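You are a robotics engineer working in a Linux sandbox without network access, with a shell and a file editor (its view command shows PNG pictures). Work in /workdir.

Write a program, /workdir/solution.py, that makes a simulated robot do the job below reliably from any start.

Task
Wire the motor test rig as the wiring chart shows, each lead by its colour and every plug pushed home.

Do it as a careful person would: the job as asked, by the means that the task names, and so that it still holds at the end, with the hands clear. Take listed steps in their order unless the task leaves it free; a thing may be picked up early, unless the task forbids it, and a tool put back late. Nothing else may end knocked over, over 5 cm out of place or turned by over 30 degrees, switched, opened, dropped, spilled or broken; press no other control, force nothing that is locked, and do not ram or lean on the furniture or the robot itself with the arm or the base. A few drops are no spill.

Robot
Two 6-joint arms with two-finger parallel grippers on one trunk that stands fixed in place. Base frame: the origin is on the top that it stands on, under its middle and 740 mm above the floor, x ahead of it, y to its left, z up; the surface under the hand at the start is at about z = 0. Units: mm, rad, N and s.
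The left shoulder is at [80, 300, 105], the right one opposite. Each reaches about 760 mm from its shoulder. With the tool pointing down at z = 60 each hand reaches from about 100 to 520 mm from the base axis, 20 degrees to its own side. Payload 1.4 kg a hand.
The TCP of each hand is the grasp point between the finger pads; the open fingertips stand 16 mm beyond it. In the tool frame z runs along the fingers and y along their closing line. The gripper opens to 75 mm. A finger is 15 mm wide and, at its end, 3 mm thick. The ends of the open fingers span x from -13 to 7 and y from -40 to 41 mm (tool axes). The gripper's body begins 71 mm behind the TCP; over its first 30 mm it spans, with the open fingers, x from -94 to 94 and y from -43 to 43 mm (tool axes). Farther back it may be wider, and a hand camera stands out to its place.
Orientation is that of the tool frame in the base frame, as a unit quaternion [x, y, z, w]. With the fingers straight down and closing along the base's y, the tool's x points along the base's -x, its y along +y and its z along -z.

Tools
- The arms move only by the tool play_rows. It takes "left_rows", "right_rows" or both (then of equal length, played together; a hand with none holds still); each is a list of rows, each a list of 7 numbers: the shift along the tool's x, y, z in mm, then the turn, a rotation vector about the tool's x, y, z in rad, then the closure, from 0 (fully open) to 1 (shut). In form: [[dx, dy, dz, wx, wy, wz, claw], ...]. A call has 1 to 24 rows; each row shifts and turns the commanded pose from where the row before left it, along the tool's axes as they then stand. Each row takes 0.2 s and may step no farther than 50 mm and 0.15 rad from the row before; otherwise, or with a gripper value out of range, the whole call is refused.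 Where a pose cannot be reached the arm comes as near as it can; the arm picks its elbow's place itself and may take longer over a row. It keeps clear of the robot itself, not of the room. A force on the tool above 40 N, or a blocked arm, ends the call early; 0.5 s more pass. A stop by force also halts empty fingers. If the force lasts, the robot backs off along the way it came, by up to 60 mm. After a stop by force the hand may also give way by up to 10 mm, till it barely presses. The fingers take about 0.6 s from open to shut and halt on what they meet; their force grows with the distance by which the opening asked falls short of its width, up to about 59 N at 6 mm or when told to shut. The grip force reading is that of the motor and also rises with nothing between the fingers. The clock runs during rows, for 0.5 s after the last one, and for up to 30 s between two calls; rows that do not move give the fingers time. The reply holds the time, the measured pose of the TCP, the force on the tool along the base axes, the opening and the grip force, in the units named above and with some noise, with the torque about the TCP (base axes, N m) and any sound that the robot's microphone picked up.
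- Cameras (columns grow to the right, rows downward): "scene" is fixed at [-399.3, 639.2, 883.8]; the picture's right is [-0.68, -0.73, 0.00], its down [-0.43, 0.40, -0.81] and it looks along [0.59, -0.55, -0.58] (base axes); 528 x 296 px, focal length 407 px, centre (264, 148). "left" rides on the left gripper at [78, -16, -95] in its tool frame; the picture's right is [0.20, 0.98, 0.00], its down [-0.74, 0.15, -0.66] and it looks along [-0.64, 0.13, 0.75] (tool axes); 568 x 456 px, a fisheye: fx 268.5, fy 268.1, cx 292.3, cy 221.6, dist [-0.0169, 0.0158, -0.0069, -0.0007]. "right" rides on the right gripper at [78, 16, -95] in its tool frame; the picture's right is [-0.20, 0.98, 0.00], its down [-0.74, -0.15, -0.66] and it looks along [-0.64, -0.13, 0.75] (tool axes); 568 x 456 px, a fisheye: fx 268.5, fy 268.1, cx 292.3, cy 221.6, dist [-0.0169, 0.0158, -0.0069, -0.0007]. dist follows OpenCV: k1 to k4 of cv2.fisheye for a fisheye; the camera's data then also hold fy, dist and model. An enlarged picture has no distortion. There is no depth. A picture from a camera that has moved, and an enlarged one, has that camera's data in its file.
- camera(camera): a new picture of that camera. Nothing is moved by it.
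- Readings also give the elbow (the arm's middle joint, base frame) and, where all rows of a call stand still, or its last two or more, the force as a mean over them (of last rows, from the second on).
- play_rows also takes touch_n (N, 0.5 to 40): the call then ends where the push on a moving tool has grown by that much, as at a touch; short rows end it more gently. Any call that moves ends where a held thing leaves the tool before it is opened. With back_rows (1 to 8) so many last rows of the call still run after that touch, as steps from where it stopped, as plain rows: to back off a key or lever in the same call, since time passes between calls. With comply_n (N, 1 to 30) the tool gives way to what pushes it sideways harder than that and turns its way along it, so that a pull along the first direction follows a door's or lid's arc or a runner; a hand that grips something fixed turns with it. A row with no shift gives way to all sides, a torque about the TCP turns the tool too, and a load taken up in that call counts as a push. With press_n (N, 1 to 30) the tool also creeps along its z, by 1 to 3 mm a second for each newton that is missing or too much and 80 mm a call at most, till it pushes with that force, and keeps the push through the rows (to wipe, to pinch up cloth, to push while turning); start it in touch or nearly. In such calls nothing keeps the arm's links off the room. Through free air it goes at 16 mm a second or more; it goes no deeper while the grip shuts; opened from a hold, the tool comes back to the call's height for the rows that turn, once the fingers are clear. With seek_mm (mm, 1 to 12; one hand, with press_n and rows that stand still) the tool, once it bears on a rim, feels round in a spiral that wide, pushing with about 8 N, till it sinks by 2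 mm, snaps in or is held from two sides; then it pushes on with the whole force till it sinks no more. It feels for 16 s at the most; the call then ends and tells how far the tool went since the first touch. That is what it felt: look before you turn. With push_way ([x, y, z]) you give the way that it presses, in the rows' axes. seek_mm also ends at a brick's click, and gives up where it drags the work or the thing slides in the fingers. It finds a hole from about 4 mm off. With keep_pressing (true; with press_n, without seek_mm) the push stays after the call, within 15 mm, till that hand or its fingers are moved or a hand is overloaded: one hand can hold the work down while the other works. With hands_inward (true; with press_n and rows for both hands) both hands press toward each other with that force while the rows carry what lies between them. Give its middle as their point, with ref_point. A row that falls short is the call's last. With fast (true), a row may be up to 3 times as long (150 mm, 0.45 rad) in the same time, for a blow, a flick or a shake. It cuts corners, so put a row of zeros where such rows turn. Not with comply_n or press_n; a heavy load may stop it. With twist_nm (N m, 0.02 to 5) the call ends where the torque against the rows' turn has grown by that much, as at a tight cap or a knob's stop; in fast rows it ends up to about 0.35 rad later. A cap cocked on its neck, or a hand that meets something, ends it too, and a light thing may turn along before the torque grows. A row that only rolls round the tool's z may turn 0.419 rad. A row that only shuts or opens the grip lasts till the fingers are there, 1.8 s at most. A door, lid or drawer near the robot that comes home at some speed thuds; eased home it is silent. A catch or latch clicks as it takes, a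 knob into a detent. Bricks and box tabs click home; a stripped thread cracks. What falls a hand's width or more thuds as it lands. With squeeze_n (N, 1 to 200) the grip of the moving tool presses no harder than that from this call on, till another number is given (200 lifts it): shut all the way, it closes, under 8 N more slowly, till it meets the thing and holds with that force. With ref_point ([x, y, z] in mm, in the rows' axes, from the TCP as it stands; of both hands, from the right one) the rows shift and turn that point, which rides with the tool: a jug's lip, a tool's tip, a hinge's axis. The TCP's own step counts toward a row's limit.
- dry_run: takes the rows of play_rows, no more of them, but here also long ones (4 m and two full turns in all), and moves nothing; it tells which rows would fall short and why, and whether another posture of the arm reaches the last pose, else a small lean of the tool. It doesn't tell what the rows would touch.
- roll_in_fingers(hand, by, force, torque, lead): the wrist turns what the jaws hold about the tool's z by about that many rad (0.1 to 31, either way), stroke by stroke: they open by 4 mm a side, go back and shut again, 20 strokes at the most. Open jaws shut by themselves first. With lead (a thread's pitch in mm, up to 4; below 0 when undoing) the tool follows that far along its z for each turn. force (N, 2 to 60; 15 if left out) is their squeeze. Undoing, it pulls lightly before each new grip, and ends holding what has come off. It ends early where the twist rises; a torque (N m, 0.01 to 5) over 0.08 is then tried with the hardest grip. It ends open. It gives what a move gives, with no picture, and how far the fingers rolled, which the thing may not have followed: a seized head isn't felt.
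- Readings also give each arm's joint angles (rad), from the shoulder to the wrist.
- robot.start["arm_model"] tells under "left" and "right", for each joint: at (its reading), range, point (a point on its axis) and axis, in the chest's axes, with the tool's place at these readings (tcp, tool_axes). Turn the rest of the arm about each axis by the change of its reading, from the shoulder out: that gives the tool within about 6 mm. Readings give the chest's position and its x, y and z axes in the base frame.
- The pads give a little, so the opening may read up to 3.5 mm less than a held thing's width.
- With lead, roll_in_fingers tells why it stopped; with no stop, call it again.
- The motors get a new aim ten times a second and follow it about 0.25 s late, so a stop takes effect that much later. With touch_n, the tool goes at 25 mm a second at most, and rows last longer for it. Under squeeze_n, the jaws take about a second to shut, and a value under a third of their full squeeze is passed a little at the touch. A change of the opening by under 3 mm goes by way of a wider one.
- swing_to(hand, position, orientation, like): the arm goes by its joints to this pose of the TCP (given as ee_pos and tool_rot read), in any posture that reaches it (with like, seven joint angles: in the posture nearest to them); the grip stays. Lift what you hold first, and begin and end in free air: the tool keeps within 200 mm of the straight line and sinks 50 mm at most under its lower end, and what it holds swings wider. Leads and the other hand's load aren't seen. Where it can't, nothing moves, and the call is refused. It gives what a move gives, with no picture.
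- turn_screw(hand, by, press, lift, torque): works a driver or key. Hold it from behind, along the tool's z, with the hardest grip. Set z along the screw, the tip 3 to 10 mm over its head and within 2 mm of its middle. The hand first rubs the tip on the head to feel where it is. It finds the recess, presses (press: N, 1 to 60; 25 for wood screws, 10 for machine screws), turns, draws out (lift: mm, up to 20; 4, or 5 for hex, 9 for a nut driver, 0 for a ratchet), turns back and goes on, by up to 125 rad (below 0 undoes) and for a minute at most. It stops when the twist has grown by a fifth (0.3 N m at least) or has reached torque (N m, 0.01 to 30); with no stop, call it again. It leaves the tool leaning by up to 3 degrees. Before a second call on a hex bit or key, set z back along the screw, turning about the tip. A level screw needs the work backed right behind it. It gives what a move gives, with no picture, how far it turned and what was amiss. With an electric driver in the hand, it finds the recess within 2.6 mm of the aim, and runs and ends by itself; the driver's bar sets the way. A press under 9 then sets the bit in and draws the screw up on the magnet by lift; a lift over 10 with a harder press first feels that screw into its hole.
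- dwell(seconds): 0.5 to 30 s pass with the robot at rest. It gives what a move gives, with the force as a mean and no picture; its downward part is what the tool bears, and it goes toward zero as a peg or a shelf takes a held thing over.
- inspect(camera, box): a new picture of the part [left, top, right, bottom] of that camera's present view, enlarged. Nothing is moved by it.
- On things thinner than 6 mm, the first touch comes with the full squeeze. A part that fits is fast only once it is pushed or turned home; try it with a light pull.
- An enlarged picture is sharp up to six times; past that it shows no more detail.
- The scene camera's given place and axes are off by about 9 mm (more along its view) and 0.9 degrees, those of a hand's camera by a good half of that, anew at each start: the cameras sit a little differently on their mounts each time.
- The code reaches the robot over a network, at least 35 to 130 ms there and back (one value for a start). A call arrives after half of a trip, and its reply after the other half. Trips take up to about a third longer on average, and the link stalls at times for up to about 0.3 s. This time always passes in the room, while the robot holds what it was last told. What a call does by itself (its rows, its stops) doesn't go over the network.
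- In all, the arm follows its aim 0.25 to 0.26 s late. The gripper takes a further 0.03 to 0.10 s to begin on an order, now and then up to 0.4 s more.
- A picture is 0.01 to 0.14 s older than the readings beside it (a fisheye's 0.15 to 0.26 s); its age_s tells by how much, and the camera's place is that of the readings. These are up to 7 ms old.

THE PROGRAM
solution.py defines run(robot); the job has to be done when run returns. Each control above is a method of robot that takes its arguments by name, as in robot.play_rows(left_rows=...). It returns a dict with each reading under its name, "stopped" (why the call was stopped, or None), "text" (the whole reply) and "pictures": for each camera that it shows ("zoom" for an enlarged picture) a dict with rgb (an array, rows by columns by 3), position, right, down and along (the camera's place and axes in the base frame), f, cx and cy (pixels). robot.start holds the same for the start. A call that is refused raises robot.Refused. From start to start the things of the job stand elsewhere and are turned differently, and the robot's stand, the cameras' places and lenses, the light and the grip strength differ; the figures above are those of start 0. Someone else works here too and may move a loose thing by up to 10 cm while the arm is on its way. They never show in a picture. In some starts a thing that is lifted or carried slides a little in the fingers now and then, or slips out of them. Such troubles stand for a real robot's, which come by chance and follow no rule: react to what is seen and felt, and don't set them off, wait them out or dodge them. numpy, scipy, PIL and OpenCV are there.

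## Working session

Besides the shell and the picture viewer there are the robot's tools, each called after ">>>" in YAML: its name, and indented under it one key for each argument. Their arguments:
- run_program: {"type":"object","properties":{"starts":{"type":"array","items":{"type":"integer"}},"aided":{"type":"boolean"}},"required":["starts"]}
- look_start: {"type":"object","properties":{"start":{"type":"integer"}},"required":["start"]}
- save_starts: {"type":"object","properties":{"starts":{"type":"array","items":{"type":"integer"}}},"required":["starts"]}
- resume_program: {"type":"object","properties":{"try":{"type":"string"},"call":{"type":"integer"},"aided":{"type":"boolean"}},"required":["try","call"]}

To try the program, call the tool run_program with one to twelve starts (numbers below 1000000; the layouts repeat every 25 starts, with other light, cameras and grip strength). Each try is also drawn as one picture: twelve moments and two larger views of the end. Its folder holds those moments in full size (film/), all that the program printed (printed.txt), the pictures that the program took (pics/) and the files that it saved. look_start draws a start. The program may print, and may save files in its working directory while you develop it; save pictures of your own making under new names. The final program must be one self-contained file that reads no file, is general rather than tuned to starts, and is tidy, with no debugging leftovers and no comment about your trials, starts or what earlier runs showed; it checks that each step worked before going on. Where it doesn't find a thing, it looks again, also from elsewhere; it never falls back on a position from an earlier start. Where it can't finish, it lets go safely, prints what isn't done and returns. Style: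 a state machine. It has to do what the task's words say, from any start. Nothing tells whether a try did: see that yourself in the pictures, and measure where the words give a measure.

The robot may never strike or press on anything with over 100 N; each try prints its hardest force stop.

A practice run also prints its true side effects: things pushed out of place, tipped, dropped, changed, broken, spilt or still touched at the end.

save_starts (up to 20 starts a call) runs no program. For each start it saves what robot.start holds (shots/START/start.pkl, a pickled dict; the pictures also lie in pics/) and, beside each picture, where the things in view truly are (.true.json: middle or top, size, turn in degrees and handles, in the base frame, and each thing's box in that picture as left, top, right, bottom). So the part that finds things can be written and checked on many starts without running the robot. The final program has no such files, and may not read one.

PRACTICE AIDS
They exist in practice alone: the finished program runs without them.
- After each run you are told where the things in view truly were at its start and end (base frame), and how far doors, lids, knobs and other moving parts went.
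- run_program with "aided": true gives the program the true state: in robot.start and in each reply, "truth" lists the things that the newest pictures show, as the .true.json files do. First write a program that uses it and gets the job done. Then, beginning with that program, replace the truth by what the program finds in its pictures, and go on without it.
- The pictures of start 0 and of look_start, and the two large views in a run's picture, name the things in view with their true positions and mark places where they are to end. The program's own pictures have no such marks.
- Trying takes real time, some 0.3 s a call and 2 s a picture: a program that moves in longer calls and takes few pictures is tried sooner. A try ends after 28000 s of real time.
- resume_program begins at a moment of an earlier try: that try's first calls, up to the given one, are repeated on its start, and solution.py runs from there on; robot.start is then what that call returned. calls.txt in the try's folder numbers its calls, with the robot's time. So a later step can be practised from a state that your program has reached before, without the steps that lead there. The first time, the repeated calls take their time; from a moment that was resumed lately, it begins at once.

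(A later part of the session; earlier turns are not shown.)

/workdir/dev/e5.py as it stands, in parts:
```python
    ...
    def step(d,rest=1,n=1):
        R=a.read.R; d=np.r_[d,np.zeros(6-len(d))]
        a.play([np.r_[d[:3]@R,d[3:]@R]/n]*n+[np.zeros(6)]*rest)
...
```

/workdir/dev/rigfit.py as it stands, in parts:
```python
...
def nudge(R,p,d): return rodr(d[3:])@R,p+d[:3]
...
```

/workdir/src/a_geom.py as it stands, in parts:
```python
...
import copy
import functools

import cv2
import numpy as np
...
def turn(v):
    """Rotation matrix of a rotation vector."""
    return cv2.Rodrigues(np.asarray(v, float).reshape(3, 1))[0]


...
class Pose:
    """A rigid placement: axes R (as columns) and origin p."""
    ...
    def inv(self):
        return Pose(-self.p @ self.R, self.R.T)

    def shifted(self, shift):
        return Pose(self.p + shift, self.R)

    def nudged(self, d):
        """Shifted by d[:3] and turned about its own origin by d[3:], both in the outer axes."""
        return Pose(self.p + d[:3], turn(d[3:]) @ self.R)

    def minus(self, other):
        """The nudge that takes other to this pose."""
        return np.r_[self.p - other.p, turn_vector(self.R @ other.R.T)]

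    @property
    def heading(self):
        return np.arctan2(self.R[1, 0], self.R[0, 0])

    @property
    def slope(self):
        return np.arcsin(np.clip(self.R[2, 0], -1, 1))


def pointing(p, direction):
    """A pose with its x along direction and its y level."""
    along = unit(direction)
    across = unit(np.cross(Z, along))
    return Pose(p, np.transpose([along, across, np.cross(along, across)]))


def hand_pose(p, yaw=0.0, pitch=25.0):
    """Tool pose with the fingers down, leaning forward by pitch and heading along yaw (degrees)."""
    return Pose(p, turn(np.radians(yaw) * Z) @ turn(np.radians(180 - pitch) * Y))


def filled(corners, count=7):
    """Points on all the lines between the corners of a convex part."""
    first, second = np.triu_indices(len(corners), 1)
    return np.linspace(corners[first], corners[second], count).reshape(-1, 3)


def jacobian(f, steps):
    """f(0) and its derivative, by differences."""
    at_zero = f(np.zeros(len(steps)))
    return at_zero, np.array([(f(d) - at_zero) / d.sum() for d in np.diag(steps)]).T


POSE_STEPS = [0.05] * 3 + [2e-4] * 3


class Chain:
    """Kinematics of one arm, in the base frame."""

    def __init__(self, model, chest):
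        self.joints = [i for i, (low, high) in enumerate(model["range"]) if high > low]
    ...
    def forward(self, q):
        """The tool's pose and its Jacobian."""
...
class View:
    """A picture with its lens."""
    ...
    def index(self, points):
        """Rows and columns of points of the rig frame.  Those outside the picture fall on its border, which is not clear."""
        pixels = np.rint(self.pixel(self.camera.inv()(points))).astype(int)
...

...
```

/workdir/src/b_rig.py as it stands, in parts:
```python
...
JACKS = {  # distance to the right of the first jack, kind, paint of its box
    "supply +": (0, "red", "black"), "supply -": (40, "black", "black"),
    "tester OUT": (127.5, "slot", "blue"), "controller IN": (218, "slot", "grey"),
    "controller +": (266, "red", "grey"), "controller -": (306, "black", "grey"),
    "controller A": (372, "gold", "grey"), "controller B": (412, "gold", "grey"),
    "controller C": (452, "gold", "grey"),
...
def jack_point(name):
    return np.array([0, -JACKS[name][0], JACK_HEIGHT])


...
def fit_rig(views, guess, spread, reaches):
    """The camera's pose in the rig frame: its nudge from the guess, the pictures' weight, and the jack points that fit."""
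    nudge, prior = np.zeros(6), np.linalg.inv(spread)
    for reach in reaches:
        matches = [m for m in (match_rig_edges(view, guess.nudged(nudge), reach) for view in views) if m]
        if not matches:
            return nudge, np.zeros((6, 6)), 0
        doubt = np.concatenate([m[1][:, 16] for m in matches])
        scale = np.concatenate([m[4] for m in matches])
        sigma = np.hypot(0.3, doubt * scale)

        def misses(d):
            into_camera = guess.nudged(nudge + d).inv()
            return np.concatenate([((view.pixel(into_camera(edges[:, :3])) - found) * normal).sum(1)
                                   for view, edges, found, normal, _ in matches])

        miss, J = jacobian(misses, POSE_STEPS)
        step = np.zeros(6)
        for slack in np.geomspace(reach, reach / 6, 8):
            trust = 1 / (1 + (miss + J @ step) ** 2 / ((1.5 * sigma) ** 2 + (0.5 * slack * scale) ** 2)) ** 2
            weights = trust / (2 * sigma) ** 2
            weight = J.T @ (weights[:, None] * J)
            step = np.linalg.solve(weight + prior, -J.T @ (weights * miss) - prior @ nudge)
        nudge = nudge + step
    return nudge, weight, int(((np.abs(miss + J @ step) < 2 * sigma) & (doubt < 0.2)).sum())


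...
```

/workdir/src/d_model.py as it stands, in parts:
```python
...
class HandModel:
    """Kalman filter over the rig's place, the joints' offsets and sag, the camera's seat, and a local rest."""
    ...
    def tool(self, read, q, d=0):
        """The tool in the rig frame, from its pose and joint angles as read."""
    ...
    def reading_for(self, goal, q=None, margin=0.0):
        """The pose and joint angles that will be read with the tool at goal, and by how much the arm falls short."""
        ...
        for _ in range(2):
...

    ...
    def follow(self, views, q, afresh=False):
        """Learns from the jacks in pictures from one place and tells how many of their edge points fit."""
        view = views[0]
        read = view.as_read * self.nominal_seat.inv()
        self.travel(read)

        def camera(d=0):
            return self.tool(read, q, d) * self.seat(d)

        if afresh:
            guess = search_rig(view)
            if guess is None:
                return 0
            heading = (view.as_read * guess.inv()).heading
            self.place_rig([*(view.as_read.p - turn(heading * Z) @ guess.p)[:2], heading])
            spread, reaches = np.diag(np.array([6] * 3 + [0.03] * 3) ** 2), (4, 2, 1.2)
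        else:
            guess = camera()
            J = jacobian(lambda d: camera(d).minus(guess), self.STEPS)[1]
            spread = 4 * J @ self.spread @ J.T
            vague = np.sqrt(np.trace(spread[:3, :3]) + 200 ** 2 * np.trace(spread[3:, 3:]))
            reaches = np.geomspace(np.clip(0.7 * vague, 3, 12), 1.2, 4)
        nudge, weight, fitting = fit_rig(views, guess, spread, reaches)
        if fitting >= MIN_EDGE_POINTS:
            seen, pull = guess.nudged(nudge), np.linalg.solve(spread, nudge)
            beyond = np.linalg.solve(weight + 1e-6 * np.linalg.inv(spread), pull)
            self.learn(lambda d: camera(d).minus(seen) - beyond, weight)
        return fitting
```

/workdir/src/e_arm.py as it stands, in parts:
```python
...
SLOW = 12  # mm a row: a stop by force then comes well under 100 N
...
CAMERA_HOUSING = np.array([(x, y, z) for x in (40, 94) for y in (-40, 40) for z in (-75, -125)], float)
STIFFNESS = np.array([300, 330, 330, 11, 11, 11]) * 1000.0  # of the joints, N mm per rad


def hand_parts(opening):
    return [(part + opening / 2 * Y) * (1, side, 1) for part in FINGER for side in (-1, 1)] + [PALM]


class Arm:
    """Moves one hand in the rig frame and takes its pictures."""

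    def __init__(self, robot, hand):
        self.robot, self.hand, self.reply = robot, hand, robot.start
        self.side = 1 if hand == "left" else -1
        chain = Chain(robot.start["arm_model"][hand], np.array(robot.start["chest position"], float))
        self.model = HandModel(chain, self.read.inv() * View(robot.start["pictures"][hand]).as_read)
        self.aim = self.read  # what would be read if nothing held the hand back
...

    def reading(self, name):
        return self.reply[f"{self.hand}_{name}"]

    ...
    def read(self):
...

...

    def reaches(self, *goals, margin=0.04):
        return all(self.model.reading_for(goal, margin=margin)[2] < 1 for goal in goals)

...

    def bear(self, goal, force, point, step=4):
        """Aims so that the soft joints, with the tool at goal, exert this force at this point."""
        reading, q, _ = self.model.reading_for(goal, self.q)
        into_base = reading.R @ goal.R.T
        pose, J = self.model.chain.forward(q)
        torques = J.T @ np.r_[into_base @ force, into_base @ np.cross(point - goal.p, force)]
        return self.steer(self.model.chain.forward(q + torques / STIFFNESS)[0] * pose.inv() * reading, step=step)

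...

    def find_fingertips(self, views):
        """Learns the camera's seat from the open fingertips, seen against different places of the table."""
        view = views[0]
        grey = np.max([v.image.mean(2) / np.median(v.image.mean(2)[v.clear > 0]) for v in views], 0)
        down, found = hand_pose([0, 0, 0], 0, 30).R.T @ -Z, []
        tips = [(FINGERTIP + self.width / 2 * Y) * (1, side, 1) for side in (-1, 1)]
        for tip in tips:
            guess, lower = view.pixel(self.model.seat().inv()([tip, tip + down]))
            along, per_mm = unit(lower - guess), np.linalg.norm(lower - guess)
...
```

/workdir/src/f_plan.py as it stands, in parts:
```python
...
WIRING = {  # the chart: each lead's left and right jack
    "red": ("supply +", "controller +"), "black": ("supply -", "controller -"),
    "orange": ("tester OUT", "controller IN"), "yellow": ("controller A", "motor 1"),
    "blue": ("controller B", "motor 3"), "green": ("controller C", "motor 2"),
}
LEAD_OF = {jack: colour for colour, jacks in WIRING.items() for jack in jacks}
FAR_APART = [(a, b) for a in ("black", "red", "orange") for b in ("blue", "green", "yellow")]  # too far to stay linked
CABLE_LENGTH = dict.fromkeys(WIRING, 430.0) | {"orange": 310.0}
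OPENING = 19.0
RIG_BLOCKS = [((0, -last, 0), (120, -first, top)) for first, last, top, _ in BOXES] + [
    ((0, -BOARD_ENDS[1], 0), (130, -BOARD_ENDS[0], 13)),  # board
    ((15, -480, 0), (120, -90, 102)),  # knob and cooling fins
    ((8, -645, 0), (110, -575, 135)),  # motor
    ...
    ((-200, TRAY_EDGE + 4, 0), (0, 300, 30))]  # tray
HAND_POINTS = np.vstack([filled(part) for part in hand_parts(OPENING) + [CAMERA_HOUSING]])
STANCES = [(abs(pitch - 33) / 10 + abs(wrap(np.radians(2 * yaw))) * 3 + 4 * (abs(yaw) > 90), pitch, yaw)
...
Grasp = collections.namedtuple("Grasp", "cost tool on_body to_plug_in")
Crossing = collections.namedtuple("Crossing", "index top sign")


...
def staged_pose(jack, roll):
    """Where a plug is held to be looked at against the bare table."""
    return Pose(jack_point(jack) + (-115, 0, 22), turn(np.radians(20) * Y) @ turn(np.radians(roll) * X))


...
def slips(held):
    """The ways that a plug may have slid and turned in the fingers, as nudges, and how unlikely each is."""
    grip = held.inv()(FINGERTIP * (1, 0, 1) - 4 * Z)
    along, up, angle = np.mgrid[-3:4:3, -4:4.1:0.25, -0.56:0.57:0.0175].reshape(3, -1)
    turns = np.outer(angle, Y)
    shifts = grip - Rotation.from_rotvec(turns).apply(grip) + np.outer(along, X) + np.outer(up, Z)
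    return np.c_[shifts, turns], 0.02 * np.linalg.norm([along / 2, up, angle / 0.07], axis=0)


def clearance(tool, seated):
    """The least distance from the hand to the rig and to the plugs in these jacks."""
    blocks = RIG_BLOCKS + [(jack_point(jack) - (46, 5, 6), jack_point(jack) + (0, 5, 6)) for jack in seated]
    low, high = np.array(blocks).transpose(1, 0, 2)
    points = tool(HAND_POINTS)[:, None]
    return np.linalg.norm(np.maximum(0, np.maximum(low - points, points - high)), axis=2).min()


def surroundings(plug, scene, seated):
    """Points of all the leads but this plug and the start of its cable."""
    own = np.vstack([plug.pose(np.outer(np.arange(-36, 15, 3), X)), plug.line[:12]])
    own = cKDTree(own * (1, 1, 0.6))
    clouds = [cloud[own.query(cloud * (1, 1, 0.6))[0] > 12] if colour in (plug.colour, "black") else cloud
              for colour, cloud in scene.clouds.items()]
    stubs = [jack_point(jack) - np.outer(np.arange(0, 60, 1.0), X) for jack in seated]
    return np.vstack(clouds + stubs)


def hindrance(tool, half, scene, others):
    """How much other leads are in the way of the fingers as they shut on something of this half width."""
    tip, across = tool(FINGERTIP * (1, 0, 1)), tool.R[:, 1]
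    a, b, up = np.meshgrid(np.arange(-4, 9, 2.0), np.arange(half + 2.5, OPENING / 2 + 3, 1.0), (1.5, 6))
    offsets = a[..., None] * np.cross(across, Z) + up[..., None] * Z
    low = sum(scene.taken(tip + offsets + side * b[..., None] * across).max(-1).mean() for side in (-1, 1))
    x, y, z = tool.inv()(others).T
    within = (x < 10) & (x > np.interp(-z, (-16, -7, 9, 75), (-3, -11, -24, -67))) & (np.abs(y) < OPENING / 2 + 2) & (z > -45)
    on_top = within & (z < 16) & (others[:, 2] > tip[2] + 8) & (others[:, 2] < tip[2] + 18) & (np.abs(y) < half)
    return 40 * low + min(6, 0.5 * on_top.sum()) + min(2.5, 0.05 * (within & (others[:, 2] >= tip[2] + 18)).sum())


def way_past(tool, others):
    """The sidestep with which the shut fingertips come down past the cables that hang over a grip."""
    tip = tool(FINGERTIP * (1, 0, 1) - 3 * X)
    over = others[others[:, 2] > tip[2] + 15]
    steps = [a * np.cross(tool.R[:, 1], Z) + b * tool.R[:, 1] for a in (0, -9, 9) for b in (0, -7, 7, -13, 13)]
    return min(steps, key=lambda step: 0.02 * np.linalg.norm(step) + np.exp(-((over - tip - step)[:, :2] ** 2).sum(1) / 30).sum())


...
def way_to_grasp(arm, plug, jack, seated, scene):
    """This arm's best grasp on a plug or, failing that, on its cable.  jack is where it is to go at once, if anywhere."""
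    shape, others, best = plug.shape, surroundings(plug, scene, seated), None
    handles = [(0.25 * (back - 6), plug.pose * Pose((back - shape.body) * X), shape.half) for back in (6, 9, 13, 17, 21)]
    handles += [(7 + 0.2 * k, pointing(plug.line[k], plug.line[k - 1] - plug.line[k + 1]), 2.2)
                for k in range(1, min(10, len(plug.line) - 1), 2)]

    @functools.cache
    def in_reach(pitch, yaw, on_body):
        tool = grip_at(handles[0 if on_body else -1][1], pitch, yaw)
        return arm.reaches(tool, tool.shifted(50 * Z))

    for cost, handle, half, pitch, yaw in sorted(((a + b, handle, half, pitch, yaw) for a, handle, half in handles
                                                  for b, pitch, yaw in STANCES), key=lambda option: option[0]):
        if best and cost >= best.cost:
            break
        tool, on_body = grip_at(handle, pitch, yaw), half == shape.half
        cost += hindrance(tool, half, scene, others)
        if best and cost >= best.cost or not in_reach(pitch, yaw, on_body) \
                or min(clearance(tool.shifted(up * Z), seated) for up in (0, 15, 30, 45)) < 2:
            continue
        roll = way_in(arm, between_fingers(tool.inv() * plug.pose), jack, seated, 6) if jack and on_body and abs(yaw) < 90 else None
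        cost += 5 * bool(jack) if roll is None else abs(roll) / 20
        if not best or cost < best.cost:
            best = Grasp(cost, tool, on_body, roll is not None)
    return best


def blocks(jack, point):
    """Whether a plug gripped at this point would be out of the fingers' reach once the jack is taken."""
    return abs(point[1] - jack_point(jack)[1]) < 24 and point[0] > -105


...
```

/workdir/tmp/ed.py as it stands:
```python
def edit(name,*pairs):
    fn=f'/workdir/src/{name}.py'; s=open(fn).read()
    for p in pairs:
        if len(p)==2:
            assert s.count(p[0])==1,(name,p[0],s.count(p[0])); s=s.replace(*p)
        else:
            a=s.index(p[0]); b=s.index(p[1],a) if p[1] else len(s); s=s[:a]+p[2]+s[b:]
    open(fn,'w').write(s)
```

```bash
cd /workdir && mkdir -p old && cp -r src old/src_v21 && python3 - <<'E'
exec(open('/workdir/tmp/ed.py').read())
edit('a_geom',("import functools\n","import functools\nimport itertools\n"))
edit('b_rig',
 ('''the pictures' weight, and the jack points that fit."""''','''the pictures' weight, and the doubts of the points that fit."""'''),
 ("return nudge, np.zeros((6, 6)), 0","return nudge, np.zeros((6, 6)), np.zeros(0)"),
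 ("int(((np.abs(miss + J @ step) < 2 * sigma) & (doubt < 0.2)).sum())","doubt[np.abs(miss + J @ step) < 2 * sigma]"))
edit('d_model',
 ("""        nudge, weight, fitting = fit_rig(views, guess, spread, reaches)
""","""        nudge, weight, doubts = fit_rig(views, guess, spread, reaches)
        fitting = int((doubts < 0.2).sum()) if afresh else len(doubts)  # only the jacks tell the rig from other things
"""),('''Learns from the jacks in pictures from one place and tells how many of their edge points fit.''','''Learns from the rig in pictures from one place and tells how many of its edge points fit.'''))
edit('e_arm',
 ("class Arm:","    def reading(",'''def extent(nudge):
    """The size of a nudge in mm, its turn counted at the length of the hand."""
    return max(np.linalg.norm(nudge[:3]), 170 * np.linalg.norm(nudge[3:]))


def limited(nudge, most):
    return nudge / max(1, extent(nudge) / most)


class Arm:
    """Moves one hand in the rig frame and takes its pictures."""

    def __init__(self, robot, hand):
        self.robot, self.hand, self.reply = robot, hand, robot.start
        self.side = 1 if hand == "left" else -1
        chain = Chain(robot.start["arm_model"][hand], np.array(robot.start["chest position"], float))
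        self.model = HandModel(chain, self.read.inv() * View(robot.start["pictures"][hand]).as_read)
        self.command = self.read  # where the rows have sent the hand
        self.slack = np.zeros(6)  # how far the command is kept beyond its aim, against friction, sag and load
        self.unsure = False  # whether a stop has moved the command since the hand last stood free
        self.closure = 0.0
        self.table = None  # the bare table's tint in this hand's pictures
        self.heard = set()

'''),
 ("    def reaches(","    def bear(",'''    @property
    def lag(self):
        """How far the hand trails its command: about 3 mm for each newton that holds it back."""
        return self.command.minus(self.read)

    def reaches(self, *goals, margin=0.04):
        return all(self.model.reading_for(goal, margin=margin)[2] < 1 for goal in goals)

    def steer(self, *aims, step=35, rest=1):
        """Sends the hand through these poses of the base frame.  Tells whether it got there without a stop."""
        rows = []
        for aim in aims:
            way = aim.nudged(self.slack).minus(self.command)
            count = max(1, int(np.ceil(max(np.linalg.norm(way[:3]) / step, np.linalg.norm(way[3:]) / 0.13))))
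            for _ in range(count):
                rows.append(np.r_[way[:3] @ self.command.R, way[3:] @ self.command.R] / count)
                self.command = self.command.nudged(way / count)
        rows = [[float(v) for v in (*row, self.closure)] for row in rows + [np.zeros(6)] * rest]
        for first in range(0, len(rows), 24):
            self.reply = self.robot.play_rows(**{f"{self.hand}_rows": rows[first:first + 24]})
            self.heard |= {sound for line in self.reply["text"].splitlines() for sound in SOUNDS
                           if line.startswith("heard") and sound in line}
            if self.reply["stopped"] or "out of reach" in self.reply["text"]:  # either moves the command to the hand
                self.stand_free()
                self.unsure = True
                return False
        return True

    def stand_free(self):
        """Takes the command to be where the hand is."""
        self.command, self.slack, self.unsure = self.read, np.zeros(6), False

    def fly(self, aim):
        """Goes through free air to a pose of the base frame.  Tells whether it got near."""
        for _ in range(3):
            self.slack = np.zeros(6)
            self.steer(aim)
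            if not self.reply["stopped"]:
                self.stand_free()
            if extent(aim.minus(self.read)) < 15:
                return True
        return False

    def hover(self, pose):
        """Goes to a place to look from, leaning forward if need be, or as near as the arm comes with ease."""
        for lean in range(0, 31, 6):
            aim, q, short = self.model.reading_for(pose * Pose(R=turn(-np.radians(lean) * Y)), margin=0.1)
            if short < 1:
                return self.fly(aim)
        return self.fly(self.model.chain.forward(q)[0])

    def move(self, *goals, **pace):
        """Goes through these tool poses in straight lines.  If the arm has to dodge on the way, it makes for the last anew."""
        self.slack = limited(self.slack, 6)
        aims = [self.model.reading_for(goal, self.q)[0] for goal in goals]
        return self.steer(*aims, **pace) or not self.reply["stopped"] and self.steer(aims[-1], **pace)

    def correct(self, *goals, step=SLOW, most=14):
        """Goes to tool poses nearby, making up for the hand's lag by at most so many mm."""
        self.slack = limited(self.lag, most)
        return self.steer(*(self.model.reading_for(goal, self.q)[0] for goal in goals), step=step)

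'''),
 ("""    def find_fingertips(""","""    def let_loose(self, opening):
        \"\"\"Takes any load off the arm, so that the hand will not spring away, and opens.\"\"\"
        if extent(self.lag) > 9:
            self.slack = np.zeros(6)
            self.steer(self.read, step=SLOW)
        self.grip(opening)

    def find_fingertips("""),
 ("""STIFFNESS = np.array([300, 330, 330, 11, 11, 11]) * 1000.0  # of the joints, N mm per rad
""","""STIFFNESS = np.array([300, 330, 330, 11, 11, 11]) * 1000.0  # of the joints, N mm per rad
FLEX = 0.33  # mm per newton by which the readings run ahead of a hand that pushes
SOUNDS = ("snap", "pop")  # of a plug that goes home, and of one that comes out
"""))
edit('f_plan',
 ("FAR_APART = [","CABLE_LENGTH",'''OTHER_JACK = {jack: other for jacks in WIRING.values() for jack, other in (jacks, jacks[::-1])}
'''),
 ("for part in hand_parts(OPENING) + [CAMERA_HOUSING]])","for part in hand_parts(OPENING) + hand_parts(0)[:4] + [CAMERA_HOUSING]])"),
 ('''Crossing = collections.namedtuple("Crossing", "index top sign")
''',''),
 ("""OPENING = 19.0
""","""OPENING = 19.0
STUB = 60.0  # how far a seated plug and the stiff start of its cable stand out
STUCK, DETOUR = 12.0, 4.0  # the costs of a plug that lies under a seated one, and of laying one aside
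"""),
 ("""    return Pose(jack_point(jack) + (-115, 0, 22), turn(np.radians(20) * Y)""","""    return Pose(jack_point(jack) + (-122, 0, 18), turn(np.radians(25) * Y)"""),
 ("np.mgrid[-3:4:3, -4:4.1:0.25, -0.56:0.57:0.0175]","np.mgrid[-3:7:3, -4:7.1:0.25, -0.56:0.57:0.0175]"),
 ("return np.c_[shifts, turns], 0.02 * np.linalg.norm([along / 2, up, angle / 0.07], axis=0)","return np.c_[shifts, turns], 0.2 * np.tanh(np.linalg.norm([along / 2, up, angle / 0.06], axis=0) / 9)"),
 ("jack_point(jack) - (46, 5, 6)","jack_point(jack) - (STUB, 5, 6)"),
 ("np.arange(0, 60, 1.0), X)","np.arange(STUB), X)"),
 ("""    return 40 * low + min(6, 0.5 * on_top.sum()) + min(2.5, 0.05 * (within & (others[:, 2] >= tip[2] + 18)).sum())
""","""    between = (within & (others[:, 2] >= tip[2] + 18)).sum()
    pinched = min(10, 0.3 * within.sum()) if half < 3 else 0  # fingers that shut on a cable hold all others too
    return 40 * low + min(6, 0.5 * on_top.sum()) + min(2.5, 0.05 * between) + pinched
"""),
 ("def way_past(tool, others):","def way_past(tool, others, seated):"),
 ("""    steps = [a * np.cross(tool.R[:, 1], Z) + b * tool.R[:, 1] for a in (0, -9, 9) for b in (0, -7, 7, -13, 13)]
""","""    steps = [a * np.cross(tool.R[:, 1], Z) + b * tool.R[:, 1] for a in (0, -9, 9) for b in (0, -7, 7, -13, 13)]
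    steps = [step for step in steps if not step.any() or clearance(tool.shifted(step + 14 * Z), seated) > 0]
"""),
 ("pointing(plug.line[k], plug.line[k - 1] - plug.line[k + 1]), 2.2)","pointing(plug.line[k] - 4 * Z, plug.line[k - 1] - plug.line[k + 1]), 2.2)"),
 ("for k in range(1, min(10, len(plug.line) - 1), 2)]","for k in range(1, min(14, len(plug.line) - 1), 2)]"),
 ("def blocks(",None,'''def crossing_signs(starts, ways, line):
    """For straight ways and each piece of a line, seen from above: the sign of their crossing with the way on top, or 0."""
    def cross(p, q):
        return p[..., 0] * q[..., 1] - p[..., 1] * q[..., 0]

    offsets, ways, pieces = line[:-1] - starts[..., None, :], ways[..., None, :], np.diff(line, axis=0)
    area = cross(ways, pieces) + 1e-9
    s, t = cross(offsets, pieces) / area, cross(offsets, ways) / area
    return np.sign(area) * ((s >= 0) & (s < 1) & (t >= 0) & (t < 1))


def weave(views, lines):
    """The signs of the crossings of two leads, under (upper lead, lower lead) as the pictures show them."""
    (first, a), (second, b) = lines.items()
    signs, found = crossing_signs(a[:-1], np.diff(a, axis=0), b), {(first, second): [], (second, first): []}

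    def covered(line, k, colour):
        points = np.linspace(line[max(0, k - 1)], line[min(len(line) - 1, k + 2)], 25)
        return sum(view.masks[colour][view.index(points)].sum() for view in views)

    for i, j in np.argwhere(signs):
        if covered(a, i, second) > covered(b, j, first):
            found[second, first].append(-signs[i, j])
        else:
            found[first, second].append(signs[i, j])
    return found


def exposure(jacks, grips, doubt=0):
    """From 0 to 1, how far plugs to be gripped at these points are out of the fingers' reach with these jacks taken."""
    aside = np.abs(grips[..., 1:2] + [JACKS[jack][0] for jack in jacks]).min(-1, initial=np.inf)
    return np.interp(aside, (20 - doubt / 2, 32 + doubt), (1, 0)) * np.interp(grips[..., 0] + doubt, (-160, -100, -70), (0, 0.2, 1))


def dragged(first, goal, second, length):
    """Roughly where the second plug of a lead comes to lie when the first is taken to goal."""
    way, side = goal - first, np.sign(second - first)[..., 1]
    toward = way[..., 1] * side
    share = np.interp(toward, (-60, 60), (0, 1)) * np.interp(np.abs(second - first)[..., 1], (80, 200), (1, 0.2))
    ahead = share * np.maximum(0, way[..., 0] - 20) - np.interp(toward, (-230, -80), (25, 0))
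    drawn = np.maximum(0, np.abs(second - goal)[..., 1] - 0.62 * length)
    return second + ahead[..., None] * X + (side * (20 * share - drawn))[..., None] * Y


class Plan:
    """Weighs the orders in which the leads could be wired, one whole lead after the other.

    grips tells for each open jack where its plug would be gripped.  Those of one lead may be arrays, to weigh many
    layouts at once.  crossed holds the signs of the crossings under (upper lead, lower lead).
    """

    def __init__(self, grips, seated, crossed):
        self.grips, self.seated, self.crossed = grips, seated, crossed
        self.leads = frozenset(LEAD_OF[jack] for jack in grips)
        self.rest, self.snag = functools.cache(self.rest), functools.cache(self.snag)

    def end(self, jack):
        """Where the plug for a jack is.  One that was not seen is taken to lie by its fellow."""
        return jack_point(jack) if jack in self.seated else self.grips.get(jack, self.grips.get(OTHER_JACK[jack]))

    def snag(self, first, second):
        """What speaks against wiring one lead while another is still loose.

        The first one's plugs pass over everything, so it comes to lie on the second wherever that leaves its loop
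        and was not on top already.  The two end up linked if each then has to lie on top of the other.
        """
        left, right = (jack_point(jack)[1] for jack in WIRING[first])
        ends, jacks = [self.end(jack) for jack in WIRING[second]], [jack_point(jack) for jack in WIRING[second]]

        def before(point):
            return 1.0 * ((right < point[..., 1]) & (point[..., 1] < left))

        now, later = (before(a) * (a[..., 0] > -185) - before(b) * (b[..., 0] > -185) for a, b in (ends, jacks))
        on_top = self.crossed.get((second, first), [])
        under = now - sum(on_top)
        twists = (np.abs(under) + np.abs(later - under)) * (under != 0) * (under != later)
        apart = max(right - jacks[0][1], jacks[1][1] - left) > 0  # then the cables are too short to stay linked
        draped = sum(before(end) * np.interp(end[..., 0], (-220, -175, -130), (0, 2, 0)) for end in ends)
        return (8 * twists if apart else np.maximum(0, 4 * twists - 7)) + draped + 0.5 * len(on_top)

    def carry(self, jack, goal):
        """What speaks against taking a jack's plug to goal, and where that leaves the lead's other plug."""
        first, second, length = self.grips[jack], self.end(OTHER_JACK[jack]), CABLE_LENGTH[LEAD_OF[jack]]
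        cost = np.linalg.norm(goal - first, axis=-1) / 300
        if OTHER_JACK[jack] not in self.grips:
            return cost + (OTHER_JACK[jack] not in self.seated) * 5, None
        apart = (goal - second)[..., 1] * np.sign(first - second)[..., 1]
        cost = cost + np.maximum(0, np.linalg.norm(goal - second, axis=-1) - 0.72 * length) / 15 + np.clip((70 - apart) / 14, 0, 8)
        return cost, dragged(first, goal, second, length)

    def taken(self, leads):
        return self.seated | {jack for jack in self.grips if LEAD_OF[jack] not in leads}

    def after(self, jack, leads):
        """The cost of wiring these leads, from the moment that this jack's plug is in the hand."""
        cost, second = self.carry(jack, jack_point(jack) - 20 * X)
        if second is not None:
            cost = cost + 0.7 * STUCK * exposure(self.taken(leads) | {jack}, second, 10)
        later = leads - {LEAD_OF[jack]}
        return cost + sum(self.snag(LEAD_OF[jack], colour) for colour in later) + self.rest(later)

    def rest(self, leads):
        """The least cost of wiring these leads, once the others are done."""
        costs = [STUCK * exposure(self.taken(leads), grip) + self.after(jack, leads)
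                 for jack, grip in self.grips.items() if LEAD_OF[jack] in leads]
        return functools.reduce(np.minimum, costs) if costs else 0

    def laid_at(self, jack, goals, lines):
        """The cost of laying a jack's plug at each of these points and wiring everything from there."""
        colour, grip, (cost, second) = LEAD_OF[jack], self.grips[jack], self.carry(jack, goals)
        grips = self.grips | {jack: goals} | ({} if second is None else {OTHER_JACK[jack]: second})
        crossed, outward = dict(self.crossed), 1 if jack == WIRING[colour][1] else -1
        for other in self.leads & set(lines) - {colour}:
            signs = outward * crossing_signs(grip, goals - grip, lines[other])
            crossed[colour, other] = [sum(crossed.get((colour, other), [])) + signs.sum(1)]
            cost = cost + 0.5 * np.abs(signs).sum(1)
        if OTHER_JACK[jack] in self.seated:
            cost = cost + np.maximum(0, np.linalg.norm(goals - jack_point(OTHER_JACK[jack]), axis=1) - 0.68 * CABLE_LENGTH[colour]) / 5
        return cost + Plan(grips, self.seated, crossed).rest(self.leads)
'''))
E
```

```text
(no output)
```

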